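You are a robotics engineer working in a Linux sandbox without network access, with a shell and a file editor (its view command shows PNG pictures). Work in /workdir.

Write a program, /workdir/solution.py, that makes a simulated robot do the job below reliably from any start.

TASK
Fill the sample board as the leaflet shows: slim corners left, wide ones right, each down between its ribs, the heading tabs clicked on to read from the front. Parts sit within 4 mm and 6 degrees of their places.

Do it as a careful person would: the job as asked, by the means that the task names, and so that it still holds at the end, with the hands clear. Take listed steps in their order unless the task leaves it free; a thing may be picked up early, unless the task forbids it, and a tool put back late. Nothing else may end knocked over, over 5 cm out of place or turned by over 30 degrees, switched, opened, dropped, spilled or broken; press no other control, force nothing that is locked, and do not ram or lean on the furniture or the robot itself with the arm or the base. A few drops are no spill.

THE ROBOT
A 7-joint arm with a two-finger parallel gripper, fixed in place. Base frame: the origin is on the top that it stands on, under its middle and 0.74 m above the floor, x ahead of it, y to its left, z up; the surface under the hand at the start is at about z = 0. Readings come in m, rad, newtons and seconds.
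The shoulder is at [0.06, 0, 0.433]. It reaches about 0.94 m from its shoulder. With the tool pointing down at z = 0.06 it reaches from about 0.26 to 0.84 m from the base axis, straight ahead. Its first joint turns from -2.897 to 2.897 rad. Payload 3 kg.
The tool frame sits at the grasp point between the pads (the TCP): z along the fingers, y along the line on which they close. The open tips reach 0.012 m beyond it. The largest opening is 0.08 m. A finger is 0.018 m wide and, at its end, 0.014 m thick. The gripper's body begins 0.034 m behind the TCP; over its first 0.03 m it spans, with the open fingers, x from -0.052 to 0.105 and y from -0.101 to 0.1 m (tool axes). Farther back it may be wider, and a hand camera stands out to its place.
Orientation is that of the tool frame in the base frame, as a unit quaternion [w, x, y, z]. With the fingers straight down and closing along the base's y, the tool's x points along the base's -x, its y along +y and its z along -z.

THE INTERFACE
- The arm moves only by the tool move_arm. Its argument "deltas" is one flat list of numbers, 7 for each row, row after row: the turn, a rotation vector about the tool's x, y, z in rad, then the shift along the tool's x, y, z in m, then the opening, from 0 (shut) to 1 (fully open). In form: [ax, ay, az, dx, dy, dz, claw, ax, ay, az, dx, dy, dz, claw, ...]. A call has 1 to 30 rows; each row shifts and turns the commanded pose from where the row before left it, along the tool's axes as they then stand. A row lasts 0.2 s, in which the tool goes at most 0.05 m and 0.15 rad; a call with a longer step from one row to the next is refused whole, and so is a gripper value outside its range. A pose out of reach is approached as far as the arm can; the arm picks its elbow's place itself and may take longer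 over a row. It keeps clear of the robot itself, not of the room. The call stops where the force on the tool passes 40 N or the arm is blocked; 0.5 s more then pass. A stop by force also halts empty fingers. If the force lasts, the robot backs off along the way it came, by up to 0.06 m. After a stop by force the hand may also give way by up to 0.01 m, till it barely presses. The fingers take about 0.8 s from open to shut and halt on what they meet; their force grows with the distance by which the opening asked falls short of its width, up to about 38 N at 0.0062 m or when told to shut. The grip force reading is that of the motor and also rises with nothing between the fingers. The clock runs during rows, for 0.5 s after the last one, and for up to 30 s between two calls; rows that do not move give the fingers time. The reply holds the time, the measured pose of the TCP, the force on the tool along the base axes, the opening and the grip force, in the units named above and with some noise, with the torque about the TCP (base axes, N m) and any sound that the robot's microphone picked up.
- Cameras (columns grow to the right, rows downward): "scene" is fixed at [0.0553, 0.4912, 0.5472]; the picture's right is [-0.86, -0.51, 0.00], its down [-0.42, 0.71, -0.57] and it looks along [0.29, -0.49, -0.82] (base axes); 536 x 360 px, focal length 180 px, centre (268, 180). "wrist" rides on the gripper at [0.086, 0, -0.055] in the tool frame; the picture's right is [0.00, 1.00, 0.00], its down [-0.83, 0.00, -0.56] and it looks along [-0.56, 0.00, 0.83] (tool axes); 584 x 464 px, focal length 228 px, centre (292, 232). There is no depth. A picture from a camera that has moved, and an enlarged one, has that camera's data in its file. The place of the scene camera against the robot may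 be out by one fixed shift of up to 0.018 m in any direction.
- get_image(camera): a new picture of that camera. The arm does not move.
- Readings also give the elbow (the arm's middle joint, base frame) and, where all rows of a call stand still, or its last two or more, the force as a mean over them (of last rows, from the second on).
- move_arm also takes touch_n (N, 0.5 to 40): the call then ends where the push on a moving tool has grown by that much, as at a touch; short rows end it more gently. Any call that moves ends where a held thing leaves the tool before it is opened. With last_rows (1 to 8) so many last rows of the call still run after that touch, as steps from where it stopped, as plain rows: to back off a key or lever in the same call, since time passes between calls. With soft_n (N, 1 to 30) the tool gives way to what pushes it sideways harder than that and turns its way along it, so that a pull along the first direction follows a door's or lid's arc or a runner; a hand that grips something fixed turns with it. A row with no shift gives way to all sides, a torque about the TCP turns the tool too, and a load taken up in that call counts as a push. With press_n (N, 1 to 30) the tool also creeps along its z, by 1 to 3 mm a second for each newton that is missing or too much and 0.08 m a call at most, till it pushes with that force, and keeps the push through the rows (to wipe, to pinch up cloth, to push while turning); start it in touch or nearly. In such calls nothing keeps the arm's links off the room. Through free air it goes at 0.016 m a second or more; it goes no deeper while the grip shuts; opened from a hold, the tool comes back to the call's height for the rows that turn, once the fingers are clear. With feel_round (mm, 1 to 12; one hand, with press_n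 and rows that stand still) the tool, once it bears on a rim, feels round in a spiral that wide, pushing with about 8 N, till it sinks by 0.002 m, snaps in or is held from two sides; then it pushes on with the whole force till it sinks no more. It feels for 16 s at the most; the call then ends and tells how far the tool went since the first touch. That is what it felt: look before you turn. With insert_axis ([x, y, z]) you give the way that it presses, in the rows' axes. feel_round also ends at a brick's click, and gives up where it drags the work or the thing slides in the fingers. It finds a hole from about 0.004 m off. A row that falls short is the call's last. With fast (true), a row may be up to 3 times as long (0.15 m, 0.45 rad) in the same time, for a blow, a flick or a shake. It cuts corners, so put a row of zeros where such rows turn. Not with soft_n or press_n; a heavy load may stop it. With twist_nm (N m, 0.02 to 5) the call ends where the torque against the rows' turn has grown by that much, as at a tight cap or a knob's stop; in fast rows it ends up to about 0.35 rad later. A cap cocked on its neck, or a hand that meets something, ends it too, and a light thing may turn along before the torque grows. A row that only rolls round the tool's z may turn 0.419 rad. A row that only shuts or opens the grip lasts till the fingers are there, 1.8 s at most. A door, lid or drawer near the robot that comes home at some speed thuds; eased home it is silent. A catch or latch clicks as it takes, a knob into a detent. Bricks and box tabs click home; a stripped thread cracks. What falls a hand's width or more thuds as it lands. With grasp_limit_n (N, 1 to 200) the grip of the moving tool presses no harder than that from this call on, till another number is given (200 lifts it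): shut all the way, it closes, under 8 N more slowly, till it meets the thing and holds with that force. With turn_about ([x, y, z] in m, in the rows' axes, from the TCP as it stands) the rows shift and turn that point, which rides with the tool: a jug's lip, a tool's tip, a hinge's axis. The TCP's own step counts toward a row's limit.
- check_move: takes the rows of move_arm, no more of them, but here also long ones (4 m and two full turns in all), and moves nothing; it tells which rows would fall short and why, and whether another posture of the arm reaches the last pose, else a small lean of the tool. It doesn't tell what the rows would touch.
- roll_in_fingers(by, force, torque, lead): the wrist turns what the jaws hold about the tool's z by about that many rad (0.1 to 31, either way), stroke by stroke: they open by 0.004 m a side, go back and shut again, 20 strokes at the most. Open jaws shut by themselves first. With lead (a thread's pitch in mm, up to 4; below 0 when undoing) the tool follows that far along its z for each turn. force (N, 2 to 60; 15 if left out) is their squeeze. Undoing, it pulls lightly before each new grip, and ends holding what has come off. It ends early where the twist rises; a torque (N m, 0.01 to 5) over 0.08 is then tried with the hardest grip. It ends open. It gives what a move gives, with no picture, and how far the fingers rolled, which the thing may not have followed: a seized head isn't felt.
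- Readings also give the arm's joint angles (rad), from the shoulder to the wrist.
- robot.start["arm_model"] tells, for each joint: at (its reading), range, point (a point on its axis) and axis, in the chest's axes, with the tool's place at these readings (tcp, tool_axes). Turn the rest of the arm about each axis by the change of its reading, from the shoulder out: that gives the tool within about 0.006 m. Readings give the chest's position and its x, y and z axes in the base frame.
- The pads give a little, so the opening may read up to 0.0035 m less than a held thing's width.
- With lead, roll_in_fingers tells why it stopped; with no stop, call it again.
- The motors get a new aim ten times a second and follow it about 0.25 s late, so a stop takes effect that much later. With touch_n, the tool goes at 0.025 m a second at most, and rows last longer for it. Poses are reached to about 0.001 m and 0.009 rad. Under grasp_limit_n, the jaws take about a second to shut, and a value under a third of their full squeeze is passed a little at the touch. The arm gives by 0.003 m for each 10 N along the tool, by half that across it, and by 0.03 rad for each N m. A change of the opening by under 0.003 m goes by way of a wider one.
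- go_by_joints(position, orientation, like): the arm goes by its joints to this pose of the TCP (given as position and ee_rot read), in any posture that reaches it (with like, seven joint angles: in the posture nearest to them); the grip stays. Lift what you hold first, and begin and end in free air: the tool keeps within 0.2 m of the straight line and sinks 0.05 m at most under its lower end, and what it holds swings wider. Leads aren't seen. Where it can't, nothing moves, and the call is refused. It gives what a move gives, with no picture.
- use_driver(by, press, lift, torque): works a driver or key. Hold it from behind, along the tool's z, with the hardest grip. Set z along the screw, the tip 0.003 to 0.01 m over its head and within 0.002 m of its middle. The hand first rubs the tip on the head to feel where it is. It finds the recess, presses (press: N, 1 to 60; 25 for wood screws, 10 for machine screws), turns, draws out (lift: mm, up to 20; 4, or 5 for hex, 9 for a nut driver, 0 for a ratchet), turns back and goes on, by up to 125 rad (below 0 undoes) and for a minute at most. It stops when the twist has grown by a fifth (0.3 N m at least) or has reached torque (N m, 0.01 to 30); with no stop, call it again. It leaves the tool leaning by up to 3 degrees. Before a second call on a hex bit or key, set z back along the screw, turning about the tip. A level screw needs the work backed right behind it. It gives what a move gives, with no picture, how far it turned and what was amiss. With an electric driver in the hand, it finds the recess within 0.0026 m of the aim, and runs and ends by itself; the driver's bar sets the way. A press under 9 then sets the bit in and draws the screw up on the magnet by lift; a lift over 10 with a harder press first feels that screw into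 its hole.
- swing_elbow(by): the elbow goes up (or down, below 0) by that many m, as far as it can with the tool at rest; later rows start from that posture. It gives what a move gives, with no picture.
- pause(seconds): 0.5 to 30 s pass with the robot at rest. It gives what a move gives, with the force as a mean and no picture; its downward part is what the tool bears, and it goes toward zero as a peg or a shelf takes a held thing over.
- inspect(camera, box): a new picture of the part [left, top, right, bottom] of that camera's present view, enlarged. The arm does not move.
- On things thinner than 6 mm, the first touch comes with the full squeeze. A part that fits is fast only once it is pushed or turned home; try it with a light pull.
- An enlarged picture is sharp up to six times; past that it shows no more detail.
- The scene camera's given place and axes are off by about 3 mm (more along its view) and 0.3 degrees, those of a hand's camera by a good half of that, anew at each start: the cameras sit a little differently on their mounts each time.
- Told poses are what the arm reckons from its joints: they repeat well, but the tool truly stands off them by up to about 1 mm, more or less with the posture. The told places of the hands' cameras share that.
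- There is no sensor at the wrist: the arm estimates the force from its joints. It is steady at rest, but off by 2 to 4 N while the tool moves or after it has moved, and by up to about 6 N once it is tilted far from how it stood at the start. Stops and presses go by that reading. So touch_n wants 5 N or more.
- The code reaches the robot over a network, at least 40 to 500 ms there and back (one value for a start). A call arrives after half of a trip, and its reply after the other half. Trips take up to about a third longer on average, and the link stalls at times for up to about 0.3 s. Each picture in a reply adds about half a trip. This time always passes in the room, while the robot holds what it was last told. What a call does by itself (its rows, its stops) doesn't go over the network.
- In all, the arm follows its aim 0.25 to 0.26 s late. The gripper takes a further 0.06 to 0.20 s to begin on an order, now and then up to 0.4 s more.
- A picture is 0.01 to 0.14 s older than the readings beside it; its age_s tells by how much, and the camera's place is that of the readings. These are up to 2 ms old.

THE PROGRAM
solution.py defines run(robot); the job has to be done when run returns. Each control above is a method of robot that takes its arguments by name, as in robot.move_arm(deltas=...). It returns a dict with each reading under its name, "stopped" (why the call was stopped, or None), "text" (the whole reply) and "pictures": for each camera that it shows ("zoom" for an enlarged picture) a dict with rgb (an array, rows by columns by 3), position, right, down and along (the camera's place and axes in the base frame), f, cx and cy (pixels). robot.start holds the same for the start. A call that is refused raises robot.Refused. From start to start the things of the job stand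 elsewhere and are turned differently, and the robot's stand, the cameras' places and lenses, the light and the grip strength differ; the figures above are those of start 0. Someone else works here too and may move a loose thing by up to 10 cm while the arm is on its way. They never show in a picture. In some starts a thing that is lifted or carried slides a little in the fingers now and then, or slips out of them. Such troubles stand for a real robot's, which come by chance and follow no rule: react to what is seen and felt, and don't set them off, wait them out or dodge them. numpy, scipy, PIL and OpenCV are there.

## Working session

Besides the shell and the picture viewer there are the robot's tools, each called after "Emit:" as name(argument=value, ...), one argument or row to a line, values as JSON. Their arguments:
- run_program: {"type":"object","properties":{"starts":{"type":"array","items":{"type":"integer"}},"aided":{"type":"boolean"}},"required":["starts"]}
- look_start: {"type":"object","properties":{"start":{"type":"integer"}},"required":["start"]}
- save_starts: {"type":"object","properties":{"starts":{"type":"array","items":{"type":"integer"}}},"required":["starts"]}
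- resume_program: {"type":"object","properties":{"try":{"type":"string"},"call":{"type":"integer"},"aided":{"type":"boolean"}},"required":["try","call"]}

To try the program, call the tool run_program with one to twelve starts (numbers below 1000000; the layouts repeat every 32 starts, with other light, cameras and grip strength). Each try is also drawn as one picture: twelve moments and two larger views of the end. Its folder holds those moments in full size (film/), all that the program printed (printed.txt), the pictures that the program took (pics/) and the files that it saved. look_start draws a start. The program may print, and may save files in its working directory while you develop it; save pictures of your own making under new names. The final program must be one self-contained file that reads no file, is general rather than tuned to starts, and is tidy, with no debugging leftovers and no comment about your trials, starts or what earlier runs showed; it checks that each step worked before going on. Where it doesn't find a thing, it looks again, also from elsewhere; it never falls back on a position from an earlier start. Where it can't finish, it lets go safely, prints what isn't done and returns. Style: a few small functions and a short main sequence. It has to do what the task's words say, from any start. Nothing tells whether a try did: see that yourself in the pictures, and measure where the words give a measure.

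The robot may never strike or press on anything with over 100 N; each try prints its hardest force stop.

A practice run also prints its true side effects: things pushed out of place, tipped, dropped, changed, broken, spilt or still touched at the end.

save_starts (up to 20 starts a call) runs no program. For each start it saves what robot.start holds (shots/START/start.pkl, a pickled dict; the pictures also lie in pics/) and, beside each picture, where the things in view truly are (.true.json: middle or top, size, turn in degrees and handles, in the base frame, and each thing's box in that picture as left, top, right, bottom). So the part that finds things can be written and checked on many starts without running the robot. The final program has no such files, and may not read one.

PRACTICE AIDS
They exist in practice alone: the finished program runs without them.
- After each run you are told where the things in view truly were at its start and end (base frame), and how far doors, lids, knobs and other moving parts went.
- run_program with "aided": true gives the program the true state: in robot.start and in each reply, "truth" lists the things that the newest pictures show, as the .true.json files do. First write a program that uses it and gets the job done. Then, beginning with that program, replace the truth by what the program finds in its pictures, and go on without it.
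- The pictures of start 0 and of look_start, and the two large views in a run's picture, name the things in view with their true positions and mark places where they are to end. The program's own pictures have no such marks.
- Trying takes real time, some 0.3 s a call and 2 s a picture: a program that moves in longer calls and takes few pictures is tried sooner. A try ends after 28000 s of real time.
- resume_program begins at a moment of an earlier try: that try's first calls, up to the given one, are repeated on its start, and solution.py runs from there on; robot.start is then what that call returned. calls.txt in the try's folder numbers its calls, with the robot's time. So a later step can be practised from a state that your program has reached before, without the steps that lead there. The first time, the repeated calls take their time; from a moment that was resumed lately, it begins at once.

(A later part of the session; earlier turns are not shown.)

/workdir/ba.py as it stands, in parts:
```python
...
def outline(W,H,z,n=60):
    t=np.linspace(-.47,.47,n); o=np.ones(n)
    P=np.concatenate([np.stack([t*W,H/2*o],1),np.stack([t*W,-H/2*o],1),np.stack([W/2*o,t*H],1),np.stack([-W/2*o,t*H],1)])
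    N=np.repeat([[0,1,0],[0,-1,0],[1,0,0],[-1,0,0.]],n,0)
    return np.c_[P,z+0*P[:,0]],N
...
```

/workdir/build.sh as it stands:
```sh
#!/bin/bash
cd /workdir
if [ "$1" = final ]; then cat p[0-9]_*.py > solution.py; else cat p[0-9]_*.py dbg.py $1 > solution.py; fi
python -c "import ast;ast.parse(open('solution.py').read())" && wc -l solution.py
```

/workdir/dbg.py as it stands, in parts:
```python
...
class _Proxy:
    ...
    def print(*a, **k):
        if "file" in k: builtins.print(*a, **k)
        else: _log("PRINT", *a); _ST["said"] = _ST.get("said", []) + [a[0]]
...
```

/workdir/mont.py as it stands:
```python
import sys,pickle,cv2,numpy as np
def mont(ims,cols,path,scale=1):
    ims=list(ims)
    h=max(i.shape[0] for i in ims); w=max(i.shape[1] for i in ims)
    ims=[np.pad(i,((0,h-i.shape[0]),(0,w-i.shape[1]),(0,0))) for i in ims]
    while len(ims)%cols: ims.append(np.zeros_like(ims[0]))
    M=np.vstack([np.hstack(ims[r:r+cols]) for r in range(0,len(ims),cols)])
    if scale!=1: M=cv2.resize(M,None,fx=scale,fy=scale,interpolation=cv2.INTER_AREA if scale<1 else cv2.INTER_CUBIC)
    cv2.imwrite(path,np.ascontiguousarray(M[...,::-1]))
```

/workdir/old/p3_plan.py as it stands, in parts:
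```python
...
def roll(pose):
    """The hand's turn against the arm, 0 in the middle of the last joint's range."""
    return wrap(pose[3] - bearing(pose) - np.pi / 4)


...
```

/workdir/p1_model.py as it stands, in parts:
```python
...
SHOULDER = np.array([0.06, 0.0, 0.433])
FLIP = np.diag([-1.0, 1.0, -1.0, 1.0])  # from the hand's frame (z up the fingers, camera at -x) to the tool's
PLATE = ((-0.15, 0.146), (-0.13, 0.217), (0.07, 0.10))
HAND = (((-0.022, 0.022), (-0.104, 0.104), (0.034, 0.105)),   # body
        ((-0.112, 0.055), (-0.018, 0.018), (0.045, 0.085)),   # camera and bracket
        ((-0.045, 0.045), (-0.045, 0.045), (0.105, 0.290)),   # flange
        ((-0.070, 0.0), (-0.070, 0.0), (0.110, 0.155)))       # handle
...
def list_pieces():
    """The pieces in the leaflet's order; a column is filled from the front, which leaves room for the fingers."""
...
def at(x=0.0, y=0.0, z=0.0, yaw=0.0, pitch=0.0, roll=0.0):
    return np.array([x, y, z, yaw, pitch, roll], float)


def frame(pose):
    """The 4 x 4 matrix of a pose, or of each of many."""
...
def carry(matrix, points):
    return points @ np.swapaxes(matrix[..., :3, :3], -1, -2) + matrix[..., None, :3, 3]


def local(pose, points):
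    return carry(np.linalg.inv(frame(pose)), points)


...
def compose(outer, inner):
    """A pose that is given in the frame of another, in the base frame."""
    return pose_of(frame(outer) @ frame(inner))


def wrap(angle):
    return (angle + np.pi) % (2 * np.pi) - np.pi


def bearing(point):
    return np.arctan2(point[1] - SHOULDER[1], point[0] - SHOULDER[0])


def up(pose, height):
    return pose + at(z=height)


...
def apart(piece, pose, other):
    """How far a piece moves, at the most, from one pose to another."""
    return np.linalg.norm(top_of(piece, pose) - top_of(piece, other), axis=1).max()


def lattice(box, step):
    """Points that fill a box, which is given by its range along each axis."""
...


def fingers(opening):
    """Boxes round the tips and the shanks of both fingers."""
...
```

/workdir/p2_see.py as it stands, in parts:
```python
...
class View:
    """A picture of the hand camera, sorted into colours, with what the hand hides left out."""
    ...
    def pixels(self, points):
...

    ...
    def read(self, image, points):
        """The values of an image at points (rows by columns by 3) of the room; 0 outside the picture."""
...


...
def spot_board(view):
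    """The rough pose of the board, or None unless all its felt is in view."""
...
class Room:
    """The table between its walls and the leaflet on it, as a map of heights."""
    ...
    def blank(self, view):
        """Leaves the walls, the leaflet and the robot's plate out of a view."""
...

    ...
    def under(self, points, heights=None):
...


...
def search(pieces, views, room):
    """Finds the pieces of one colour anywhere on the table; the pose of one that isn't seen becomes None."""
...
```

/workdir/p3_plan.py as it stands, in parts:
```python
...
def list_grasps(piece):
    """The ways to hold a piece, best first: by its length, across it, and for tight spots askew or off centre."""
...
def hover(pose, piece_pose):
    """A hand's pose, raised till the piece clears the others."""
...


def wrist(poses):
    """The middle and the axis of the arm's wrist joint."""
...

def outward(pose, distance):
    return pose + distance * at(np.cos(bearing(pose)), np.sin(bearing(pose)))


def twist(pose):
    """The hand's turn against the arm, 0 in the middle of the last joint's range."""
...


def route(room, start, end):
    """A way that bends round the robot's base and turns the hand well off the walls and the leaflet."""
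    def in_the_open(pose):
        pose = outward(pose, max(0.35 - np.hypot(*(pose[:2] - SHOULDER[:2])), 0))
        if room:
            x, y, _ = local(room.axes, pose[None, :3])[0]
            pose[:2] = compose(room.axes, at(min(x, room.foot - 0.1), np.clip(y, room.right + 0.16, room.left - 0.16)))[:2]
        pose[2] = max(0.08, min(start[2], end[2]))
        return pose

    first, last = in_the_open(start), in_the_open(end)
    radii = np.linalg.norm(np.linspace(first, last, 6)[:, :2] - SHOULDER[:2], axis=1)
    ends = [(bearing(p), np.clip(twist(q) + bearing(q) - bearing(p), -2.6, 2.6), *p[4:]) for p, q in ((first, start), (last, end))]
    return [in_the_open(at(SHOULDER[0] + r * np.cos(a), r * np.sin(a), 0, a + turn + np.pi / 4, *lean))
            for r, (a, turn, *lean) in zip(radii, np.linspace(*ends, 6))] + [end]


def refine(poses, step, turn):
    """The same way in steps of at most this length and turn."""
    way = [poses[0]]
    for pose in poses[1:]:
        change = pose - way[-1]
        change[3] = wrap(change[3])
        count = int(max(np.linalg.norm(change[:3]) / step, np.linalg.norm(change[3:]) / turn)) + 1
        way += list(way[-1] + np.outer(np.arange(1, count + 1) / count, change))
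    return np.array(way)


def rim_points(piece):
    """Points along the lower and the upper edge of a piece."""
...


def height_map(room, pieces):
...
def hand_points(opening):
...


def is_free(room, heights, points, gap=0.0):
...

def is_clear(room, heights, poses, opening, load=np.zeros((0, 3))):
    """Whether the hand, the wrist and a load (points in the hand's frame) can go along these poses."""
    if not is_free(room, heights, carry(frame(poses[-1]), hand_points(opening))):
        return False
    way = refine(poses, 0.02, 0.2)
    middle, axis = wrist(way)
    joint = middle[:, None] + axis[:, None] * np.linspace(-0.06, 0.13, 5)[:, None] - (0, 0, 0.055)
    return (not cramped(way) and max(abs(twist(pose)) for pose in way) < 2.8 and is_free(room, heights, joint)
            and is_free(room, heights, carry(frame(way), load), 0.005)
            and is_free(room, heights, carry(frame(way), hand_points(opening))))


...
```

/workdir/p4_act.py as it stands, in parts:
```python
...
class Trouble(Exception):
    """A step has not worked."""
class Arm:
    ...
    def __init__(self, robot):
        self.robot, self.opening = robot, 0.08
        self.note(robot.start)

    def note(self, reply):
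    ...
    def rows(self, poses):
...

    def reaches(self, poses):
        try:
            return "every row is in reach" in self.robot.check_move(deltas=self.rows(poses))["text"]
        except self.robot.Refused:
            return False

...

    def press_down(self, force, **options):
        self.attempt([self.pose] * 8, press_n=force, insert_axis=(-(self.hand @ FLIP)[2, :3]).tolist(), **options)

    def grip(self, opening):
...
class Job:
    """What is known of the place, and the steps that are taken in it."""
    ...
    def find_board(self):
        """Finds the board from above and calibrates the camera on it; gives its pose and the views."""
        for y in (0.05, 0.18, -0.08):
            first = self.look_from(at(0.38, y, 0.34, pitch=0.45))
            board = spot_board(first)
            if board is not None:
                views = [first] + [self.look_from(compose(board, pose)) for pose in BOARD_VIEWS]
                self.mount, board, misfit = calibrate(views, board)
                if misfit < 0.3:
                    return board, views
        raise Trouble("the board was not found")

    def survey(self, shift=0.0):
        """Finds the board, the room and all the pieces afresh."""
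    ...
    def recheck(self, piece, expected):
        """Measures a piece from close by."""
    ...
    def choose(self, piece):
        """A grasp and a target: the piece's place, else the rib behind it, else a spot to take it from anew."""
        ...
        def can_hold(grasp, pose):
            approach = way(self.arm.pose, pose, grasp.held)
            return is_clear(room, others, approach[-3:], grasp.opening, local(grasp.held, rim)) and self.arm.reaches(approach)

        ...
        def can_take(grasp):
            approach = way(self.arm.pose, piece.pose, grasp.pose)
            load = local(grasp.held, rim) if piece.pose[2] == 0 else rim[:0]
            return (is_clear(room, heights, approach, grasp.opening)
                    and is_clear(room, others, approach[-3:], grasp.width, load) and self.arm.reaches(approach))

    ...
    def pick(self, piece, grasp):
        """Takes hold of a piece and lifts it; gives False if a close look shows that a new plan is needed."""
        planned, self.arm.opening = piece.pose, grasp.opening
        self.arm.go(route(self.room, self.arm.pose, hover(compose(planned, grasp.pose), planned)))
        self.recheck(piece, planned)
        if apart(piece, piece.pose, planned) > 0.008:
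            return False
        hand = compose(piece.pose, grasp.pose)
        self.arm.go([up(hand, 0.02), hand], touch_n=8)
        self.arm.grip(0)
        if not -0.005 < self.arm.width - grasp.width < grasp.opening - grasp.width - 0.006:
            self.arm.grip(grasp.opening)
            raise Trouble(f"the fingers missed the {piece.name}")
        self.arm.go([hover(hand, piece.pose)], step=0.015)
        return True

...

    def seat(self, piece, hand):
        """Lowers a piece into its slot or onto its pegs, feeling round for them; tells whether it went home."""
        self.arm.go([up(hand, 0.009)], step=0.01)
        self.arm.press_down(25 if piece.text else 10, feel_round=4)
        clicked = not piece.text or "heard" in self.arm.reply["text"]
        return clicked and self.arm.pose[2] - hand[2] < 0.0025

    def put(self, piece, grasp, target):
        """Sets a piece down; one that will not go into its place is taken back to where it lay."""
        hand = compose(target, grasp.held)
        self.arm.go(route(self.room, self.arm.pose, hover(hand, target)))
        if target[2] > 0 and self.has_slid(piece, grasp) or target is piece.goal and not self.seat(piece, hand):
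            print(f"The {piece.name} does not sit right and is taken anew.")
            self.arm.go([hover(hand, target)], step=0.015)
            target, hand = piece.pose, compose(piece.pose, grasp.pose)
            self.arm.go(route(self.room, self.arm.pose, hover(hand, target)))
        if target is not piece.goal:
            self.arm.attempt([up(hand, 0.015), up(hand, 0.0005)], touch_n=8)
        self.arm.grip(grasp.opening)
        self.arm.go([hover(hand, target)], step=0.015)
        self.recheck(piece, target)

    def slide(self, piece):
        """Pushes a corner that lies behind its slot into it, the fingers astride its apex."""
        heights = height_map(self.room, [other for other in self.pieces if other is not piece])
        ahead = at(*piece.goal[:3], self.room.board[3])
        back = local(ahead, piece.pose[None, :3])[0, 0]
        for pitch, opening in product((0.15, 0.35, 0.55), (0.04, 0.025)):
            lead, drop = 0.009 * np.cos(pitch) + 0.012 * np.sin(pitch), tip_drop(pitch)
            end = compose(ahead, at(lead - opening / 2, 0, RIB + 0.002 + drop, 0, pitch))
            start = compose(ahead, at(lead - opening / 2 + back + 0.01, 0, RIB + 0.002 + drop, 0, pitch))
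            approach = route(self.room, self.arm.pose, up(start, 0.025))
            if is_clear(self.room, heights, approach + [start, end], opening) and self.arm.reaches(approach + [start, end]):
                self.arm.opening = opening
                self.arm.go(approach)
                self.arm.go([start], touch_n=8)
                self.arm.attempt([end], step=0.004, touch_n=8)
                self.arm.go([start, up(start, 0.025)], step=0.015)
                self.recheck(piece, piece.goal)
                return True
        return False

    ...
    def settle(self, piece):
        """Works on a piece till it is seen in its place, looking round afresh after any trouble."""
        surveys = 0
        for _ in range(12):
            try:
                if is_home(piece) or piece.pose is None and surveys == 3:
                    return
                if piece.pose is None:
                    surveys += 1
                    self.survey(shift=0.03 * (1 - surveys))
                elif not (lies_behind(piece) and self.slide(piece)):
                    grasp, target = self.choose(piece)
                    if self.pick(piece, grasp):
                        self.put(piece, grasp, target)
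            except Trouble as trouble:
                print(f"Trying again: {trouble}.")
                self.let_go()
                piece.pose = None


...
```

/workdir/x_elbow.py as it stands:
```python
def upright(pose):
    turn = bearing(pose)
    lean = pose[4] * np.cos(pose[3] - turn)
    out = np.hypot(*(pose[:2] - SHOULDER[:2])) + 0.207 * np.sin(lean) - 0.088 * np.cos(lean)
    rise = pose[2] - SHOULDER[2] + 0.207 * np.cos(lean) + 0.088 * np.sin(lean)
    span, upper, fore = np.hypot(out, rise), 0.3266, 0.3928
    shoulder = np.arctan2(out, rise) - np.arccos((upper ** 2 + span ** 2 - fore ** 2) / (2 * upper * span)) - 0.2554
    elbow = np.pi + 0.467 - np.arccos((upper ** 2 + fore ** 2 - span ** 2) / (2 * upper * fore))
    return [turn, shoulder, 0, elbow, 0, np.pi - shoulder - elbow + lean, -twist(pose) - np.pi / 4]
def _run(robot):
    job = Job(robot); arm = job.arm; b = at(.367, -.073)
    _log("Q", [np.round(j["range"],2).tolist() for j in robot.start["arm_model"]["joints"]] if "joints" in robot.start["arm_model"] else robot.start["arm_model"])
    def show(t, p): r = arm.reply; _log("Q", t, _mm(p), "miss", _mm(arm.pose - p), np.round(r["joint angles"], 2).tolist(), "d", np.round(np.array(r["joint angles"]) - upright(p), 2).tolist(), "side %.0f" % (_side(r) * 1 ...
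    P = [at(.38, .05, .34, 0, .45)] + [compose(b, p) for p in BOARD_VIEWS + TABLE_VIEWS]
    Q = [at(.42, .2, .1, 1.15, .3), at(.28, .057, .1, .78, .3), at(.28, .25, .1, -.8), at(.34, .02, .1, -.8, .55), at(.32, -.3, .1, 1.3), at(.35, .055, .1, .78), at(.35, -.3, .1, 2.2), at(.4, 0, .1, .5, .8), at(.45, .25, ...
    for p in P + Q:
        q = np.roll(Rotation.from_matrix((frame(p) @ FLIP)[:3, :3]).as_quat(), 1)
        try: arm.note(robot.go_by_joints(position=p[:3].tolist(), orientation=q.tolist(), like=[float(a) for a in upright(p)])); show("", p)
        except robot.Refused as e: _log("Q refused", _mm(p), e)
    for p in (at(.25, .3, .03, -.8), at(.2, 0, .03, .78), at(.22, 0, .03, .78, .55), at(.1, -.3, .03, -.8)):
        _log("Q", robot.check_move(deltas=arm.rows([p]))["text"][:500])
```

```bash
cd /workdir && python - <<'E'
s=open('p1_model.py').read()
s=s.replace('''FLIP = np.diag''','''UPPER_ARM, FOREARM, BENDS = 0.3266, 0.3928, (0.2554, 0.467)  # the bends: how far joints 2 and 4 are set off these lines
FLIP = np.diag''')
open('p1_model.py','w').write(s)
s=open('p3_plan.py').read()
old=s[s.index('def route('):s.index('def refine(')]
new='''def upright(pose):
    """Joint angles that come near a pose with the elbow on top."""
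    lean = pose[4] * np.cos(pose[3] - bearing(pose))
    out = radius(pose) + 0.207 * np.sin(lean) - 0.088 * np.cos(lean)
    rise = pose[2] - SHOULDER[2] + 0.207 * np.cos(lean) + 0.088 * np.sin(lean)
    span = np.hypot(out, rise)
    shoulder = np.arctan2(out, rise) - np.arccos((UPPER_ARM ** 2 + span ** 2 - FOREARM ** 2) / (2 * UPPER_ARM * span)) - BENDS[0]
    elbow = np.pi - np.arccos((UPPER_ARM ** 2 + FOREARM ** 2 - span ** 2) / (2 * UPPER_ARM * FOREARM)) + BENDS[1]
    return np.array([bearing(pose), shoulder, 0, elbow, 0, np.pi - shoulder - elbow + lean, -twist(pose) - np.pi / 4])


def route(room, start, end):
    """A way that leads out into the open, swings round the robot's base there, and leads in again."""
    def in_the_open(pose):
        pose = outward(pose, max(0.35 - radius(pose), 0))
        if room:
            x, y, _ = local(room.axes, pose[None, :3])[0]
            pose[:2] = compose(room.axes, at(min(x, room.foot - 0.1), np.clip(y, room.right + 0.16, room.left - 0.16)))[:2]
        return up(pose, max(0.08 - pose[2], 0))

    first, last = in_the_open(start), in_the_open(end)
    ends = np.array([(bearing(p), p[2], np.clip(twist(q) + bearing(q) - bearing(p), -2.7, 2.7), *p[4:])
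                     for p, q in ((first, start), (last, end))])
    count = int(max(*np.abs(ends[1] - ends[0]) / (0.45, 0.3, 1.1, 0.5, 0.5), abs(radius(last) - radius(first)) / 0.12)) + 2
    return [in_the_open(at(SHOULDER[0] + radius(chord) * np.cos(a), radius(chord) * np.sin(a), z, a + turn + np.pi / 4, *lean))
            for chord, (a, z, turn, *lean) in zip(np.linspace(first, last, count), np.linspace(*ends, count))] + [end]


'''
s=s.replace(old,new)
s=s.replace('''def outward(pose, distance):''','''def radius(pose):
    return np.hypot(*(pose[:2] - SHOULDER[:2]))


def outward(pose, distance):''')
s=s.replace('''    joint = middle[:, None] + axis[:, None] * np.linspace(-0.06, 0.13, 5)[:, None] - (0, 0, 0.055)
''','''    across, along = lattice(((-0.06, 0.13), (-0.04, 0.04)), 0.08).T[..., None]
    joint = middle[:, None] + axis[:, None] * across + np.cross(axis, (0, 0, 1))[:, None] * along - (0, 0, 0.05)
''')
s=s.replace('''    if not is_free(room, heights, carry(frame(poses[-1]), hand_points(opening))):
        return False
''','''    if not is_free(room, heights, carry(frame(poses[-1]), hand_points(opening))):
        return False
''')
open('p3_plan.py','w').write(s)

s=open('p4_act.py').read()
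s=s.replace('''        self.robot, self.opening = robot, 0.08
''','''        self.robot, self.opening, self.barred = robot, 0.08, []
''')
old=s[s.index('    def reaches('):s.index('    def press_down(')]
new='''    def reaches(self, pose):
        """Whether a pose is in reach, and not just where the hand has been stopped before."""
        if any(np.abs(frame(pose) - frame(other))[:3].dot((0.1, 0.1, 0.1, 1)).max() < 0.012 for other in self.barred):
            return False
        text = self.robot.check_move(deltas=self.rows([pose]))["text"]
        return "every row is in reach" in text or "another posture" in text

    def is_at(self, pose):
        miss = self.pose - pose
        return not self.reply["stopped"] and np.linalg.norm(miss[:3]) < 0.008 and abs(wrap(miss[3])) < 0.06

    def attempt(self, poses, step=0.04, **options):
        """Goes as far along the poses as it can; tells whether it got to the last."""
        way = refine([self.pose, *poses], step, 0.125)[1:]
        for stretch in np.array_split(way, -(-len(way) // 30)):
            self.note(self.robot.move_arm(deltas=self.rows(stretch), **options))
            if not self.is_at(stretch[-1]):
                return False
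        return True

    def insist(self, arrived):
        if not arrived:
            raise Trouble((self.reply["stopped"] or "the arm fell short").split(";")[0])

    def go(self, poses, **options):
        self.insist(self.attempt(poses, **options))

    def travel(self, room, end):
        """Takes the route to a pose. Its middle goes by the joints, as straight moves would wind the elbow out."""
        first, *middle, _ = route(room, self.pose, end)
        self.go([first])
        for pose in middle:
            orientation = np.roll(Rotation.from_matrix((frame(pose) @ FLIP)[:3, :3]).as_quat(), 1)
            try:
                self.note(self.robot.go_by_joints(position=pose[:3].tolist(), orientation=orientation.tolist(),
                                                  like=upright(pose).tolist()))
            except self.robot.Refused:
                self.go([pose])
            self.insist(self.is_at(pose))
        if np.abs(frame(end) - self.hand).max() > 0.01:
            self.go([end])

'''
s=s.replace(old,new)
s=s.replace('''        self.attempt([self.pose] * 8, press_n=force, insert_axis=(-(self.hand @ FLIP)[2, :3]).tolist(), **options)
''','''        """Presses straight down; tells whether a click was heard."""
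        self.attempt([self.pose] * 8, press_n=force, insert_axis=(-(self.hand @ FLIP)[2, :3]).tolist(), **options)
        return "heard" in self.reply["text"]
''')
import re
s=re.sub(r'self\.arm\.go\(route\(self\.room, self\.arm\.pose, (.*)\)\)\n',r'self.arm.travel(self.room, \1)\n',s)
s=s.replace('local(grasp.held, rim)) and self.arm.reaches(approach)','local(grasp.held, rim)) and self.arm.reaches(approach[-1])')
s=s.replace('grasp.width, load) and self.arm.reaches(approach))','grasp.width, load) and self.arm.reaches(approach[-1]))')
s=s.replace('self.arm.reaches(approach + [start, end])','self.arm.reaches(end)').replace('self.arm.go(approach)','self.arm.travel(self.room, approach[-1])')
s=s.replace('''            board = spot_board(first)
''','''            board = spot_board(first)
            if board is None and self.room:  # the pieces on it cut the felt up
                board = self.room.board
''')
old=s[s.index('    def seat('):s.index('    def put(')]
new='''    def seat(self, piece, hand):
        """Lowers a piece into its slot or onto its pegs, feeling round for them; tells whether it went home."""
        self.arm.go([up(hand, 0.009)], step=0.01)
        clicked = self.arm.press_down(8)
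        if self.arm.pose[2] - hand[2] > 0.0025:
            clicked |= self.arm.press_down(25 if piece.text else 10, feel_round=4)
        if piece.text and not clicked:
            clicked = self.arm.press_down(25)
        return (clicked or not piece.text) and self.arm.pose[2] - hand[2] < 0.0025

'''
s=s.replace(old,new)
s=s.replace('''        self.arm.go([hover(hand, target)], step=0.015)
        self.recheck(piece, target)
''','''        self.arm.go([hover(self.arm.pose, target)], step=0.015)
        self.recheck(piece, target)
        if target is piece.goal and apart(piece, piece.pose, target) > 0.003:
            piece.pose = None  # the board may have crept
''')
s=s.replace('''        hand = compose(piece.pose, grasp.pose)
        self.arm.go([up(hand, 0.02), hand], touch_n=8)
''','''        hand = compose(piece.pose, grasp.pose)
        self.arm.go([up(hand, 0.02), hand], touch_n=8)
''')
s=s.replace('''                    grasp, target = self.choose(piece)
                    if self.pick(piece, grasp):
                        self.put(piece, grasp, target)
''','''                    self.move(piece, *self.choose(piece))
''')
s=s.replace('''    def slide(self, piece):''','''    def move(self, piece, grasp, target):
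        """Picks and puts. A pose that can't be got to is barred from later plans, unless a piece was at fault."""
        aim = compose(piece.pose, grasp.pose)
        try:
            if self.pick(piece, grasp):
                aim = compose(target, grasp.held)
                self.put(piece, grasp, target)
        except Trouble as trouble:
            if piece.pose is not None and "left the tool" not in str(trouble):
                self.arm.barred.append(aim)
            raise

    def slide(self, piece):''')
open('p4_act.py','w').write(s)
E
cat > off.py <<'E'
import pickle,glob,numpy as np,cv2,time,sys
from mont import mont
for f in sorted(glob.glob('p[0-9]_*.py')): exec(compile(open(f).read(),f,'exec'))
np.set_printoptions(suppress=True,linewidth=200)
def mm(p): return None if p is None else "(%.0f %.0f %.0f %.0f° %.0f° %.0f°)"%(*(p[:3]*1e3),*np.degrees(wrap(p[3:])))
def draw(im,view,piece,M,col=(0,255,0),k=1):
    P=carry(M,piece.outline[:,:3]); cv2.polylines(im,[np.int32(((view.pixels(P)+.5)*k-.5)*16)],True,col,1,cv2.LINE_AA,4)
SHOW=np.array([(220,190,130),(120,170,170),(0,0,0),(255,255,255),(255,230,0),(110,50,20),(255,0,0),(0,200,0),(0,0,255),(255,120,0)],np.uint8)
def labim(v): return (SHOW[v.label]*(.5+.5*v.clear[...,None])+np.array([60,0,60])*(1-v.clear[...,None])).astype(np.uint8)
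class Rec:
    def __init__(s,run,start):
        D=pickle.load(open(f'runs/{run:03d}_start{start}/rec.pkl','rb')); s.D=D
        s.looks={r['pic']:r for r in D['rec'] if r['kind']=='look'}; s.fits={r['pic']:r for r in D['rec'] if r['kind']=='refit'}
        s.surveys=[r for r in D['rec'] if r['kind']=='survey']
    def mount(s,i): return ([r for r in s.surveys if r['pic']<i] or s.surveys)[-1 if i>s.surveys[0]['pic'] else 0]['mount']
    def view(s,i,mount=None): L=s.looks[i]; return View(L['picture'],L['hand'],L['width'],s.D['grey'],s.mount(i) if mount is None else mount)
    def rgb(s,i): return s.looks[i]['picture']['rgb']
    def job(s,k=0,find=False,n=10):
        S=s.surveys[k]; job=Job.__new__(Job); job.mount=S['mount']; job.ids=list(range(S['pic']-n+1,S['pic']+1)); job.views=V=[s.view(i,S['mount']) for i in job.ids]
        job.room=Room(V,S['board']); job.pieces=list_pieces()
        for v in V: job.room.blank(v)
        for p,q in zip(job.pieces,S['poses']): p.goal=compose(S['board'],p.slot); p.pose=q
        if find:
            for c in dict.fromkeys(p.colour for p in job.pieces): search([p for p in job.pieces if p.colour==c],V,job.room)
        class FakeArm:
            pose=at(.4,0,.1,0,.3); barred=[]
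            def reaches(s,p): return True
        job.arm=FakeArm(); return job
    def crop(s,i,k=2,half=100,lab=False):
        v=s.view(i); F=s.fits[i]; p={p.name:p for p in list_pieces()}[F['piece']]
        im=cv2.resize(labim(v) if lab else s.rgb(i),None,fx=k,fy=k,interpolation=cv2.INTER_CUBIC)
        if F['true'] is not None: draw(im,v,p,frame(F['true']*(1,1,1,1,0,0)),(0,255,0),k)
        draw(im,v,p,F['M'],(255,0,255),k)
        c=np.int32(v.pixels(carry(F['M0'],np.array([[.028,.028,.01]] if not p.text else [[0,0,.01]])))[0]*k); h=half*k
        return cv2.copyMakeBorder(im,h,h,h,h,cv2.BORDER_CONSTANT)[c[1]:c[1]+2*h,c[0]:c[0]+2*h]
    def overlay(s,job,j,k=1,lab=False):
        v=job.views[j]; im=cv2.resize(labim(v) if lab else s.rgb(job.ids[j]),None,fx=k,fy=k,interpolation=cv2.INTER_CUBIC)
        for p in job.pieces:
            if p.pose is not None: draw(im,v,p,frame(p.pose),(255,0,255),k)
        return im
def why(room,heights,poses,opening,load=np.zeros((0,3))):
    way=refine(poses,.02,.2)
    for i,pose in list(enumerate(way))[::-1]:
        for n,pts in [(f'hand{k}',lattice(b,.02)) for k,b in enumerate(HAND)]+[(f'fing{k}',lattice(b,.006)) for k,b in enumerate(fingers(opening))]+[('load',load)]:
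            P=carry(frame(pose),pts)
            if not is_free(room,heights,P):
                k=(P[:,2]-room.under(P,heights)).argmin(); return f'{n} {i}/{len(way)} '+(f'{P[k].round(3)} h={room.under(P,heights)[k]:.3f}' if P[k,2]<room.under(P,heights)[k] else 'plate')
    d=np.linalg.norm(wrist(way)[0]-SHOULDER,axis=-1)
    if d.min()<.21: return f'cramped {d.min():.3f} at {mm(way[d.argmin()])}'
    if max(abs(twist(p)) for p in way)>2.8: return 'twist'
    return 'ok' if is_clear(room,heights,poses,opening,load) else 'joint/plate'
def explain(job,p,target,sl=slice(0,30)):
    room=job.room; H=height_map(room,job.pieces); O=height_map(room,[q for q in job.pieces if q is not p])
    for g in list_grasps(p)[sl]:
        h=compose(p.pose,g.pose); a=why(room,H,route(room,job.arm.pose,hover(h,p.pose))+[h],g.opening)
        h2=compose(target,g.held); trip=[hover(h,p.pose)]+route(room,hover(h,p.pose),hover(h2,target))+[h2]
        print('     ',mm(g.pose),a,'|',why(room,O,trip,g.opening,local(g.held,rim_points(p))))
E
cat > x_survey.py <<'E'
def _run(robot):
    job = Job(robot); job.survey(); print(sum(p.pose is not None for p in job.pieces), "found")
E
./build.sh x_survey.py; grep -h "FOUND" runs/013_start5/log.txt | tail -1 | cut -c1-20; awk -F'[][]' '($2>=397 && $2<=400) || ($2>=425 && $2<=470)' runs/013_start5/log.txt | grep -v move_arm | cut -c1-200
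```

```text
970 solution.py
[271] FOUND slim red
[399] refit wide black corner pic 109 score 0.72 moved (0.2 -1.3 2.8 -1.7°) err (1.3 -0.3 2.8 -1.4°) true-goal (-1.0 -0.9 0.0 -0.3°)
[399] PRINT Trying again: there is no way to take the slim tab to its place.
[430] CHOOSE medium tab at (623.5 211.9 0.0 -81.8°) grasp (0.0 0.0 15.0 0.0°) w 0.02 to (525.0 200.0 0.0 -90.7°)
[432] refit medium tab pic 119 score 0.99 moved (1.0 -1.8 0.0 -0.9°) err (1.5 -2.9 0.0 -0.7°) true-goal None
[440] refit medium tab pic 120 score 0.97 moved (0.2 -0.8 0.0 0.0°) err (1.2 -2.8 0.0 0.3°) true-goal None
[442] CHOOSE medium tab at (525.2 199.2 0.0 -90.7°) grasp (0.0 0.0 15.0 90.0°) w 0.068 to goal
[444] refit medium tab pic 121 score 0.97 moved (1.8 2.3 0.0 0.0°) err (3.0 -0.5 0.0 0.3°) true-goal None
[449] held  medium tab pic 122 score 0.98 moved (0.2 0.0 0.0 0.0°) err (2.2 -1.4 0.7 0.2°) true-goal (-2.2 1.0 28.0 -0.3°)
[449] OFFSET (0, 3)
[451] SEAT medium tab True (0.0 -4.2 0.1 0.5°) it sank and bears again, or is held from two sides True
[454] refit medium tab pic 123 score 0.99 moved (-0.3 -1.3 0.2 0.6°) err (2.0 -1.2 0.2 -0.1°) true-goal (-2.2 -0.0 0.0 0.7°)
[463] CHOOSE wide tab at (637.2 -347.4 14.0 58.9° -1° -3°) grasp (-20.2 0.0 17.1 0.0° 17° 0°) w 0.02 to (475.0 -300.0 0.0 -90.7°)
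[465] refit wide tab pic 124 score 0.84 moved (1.0 -7.5 0.0 0.0°) err (-4.8 -8.9 14.0 -0.1° -1° -3°) true-goal None
[466] ALERT the forearm leant on something, up to 9 N
[468] PRINT Trying again: the fingers missed the wide tab.
```

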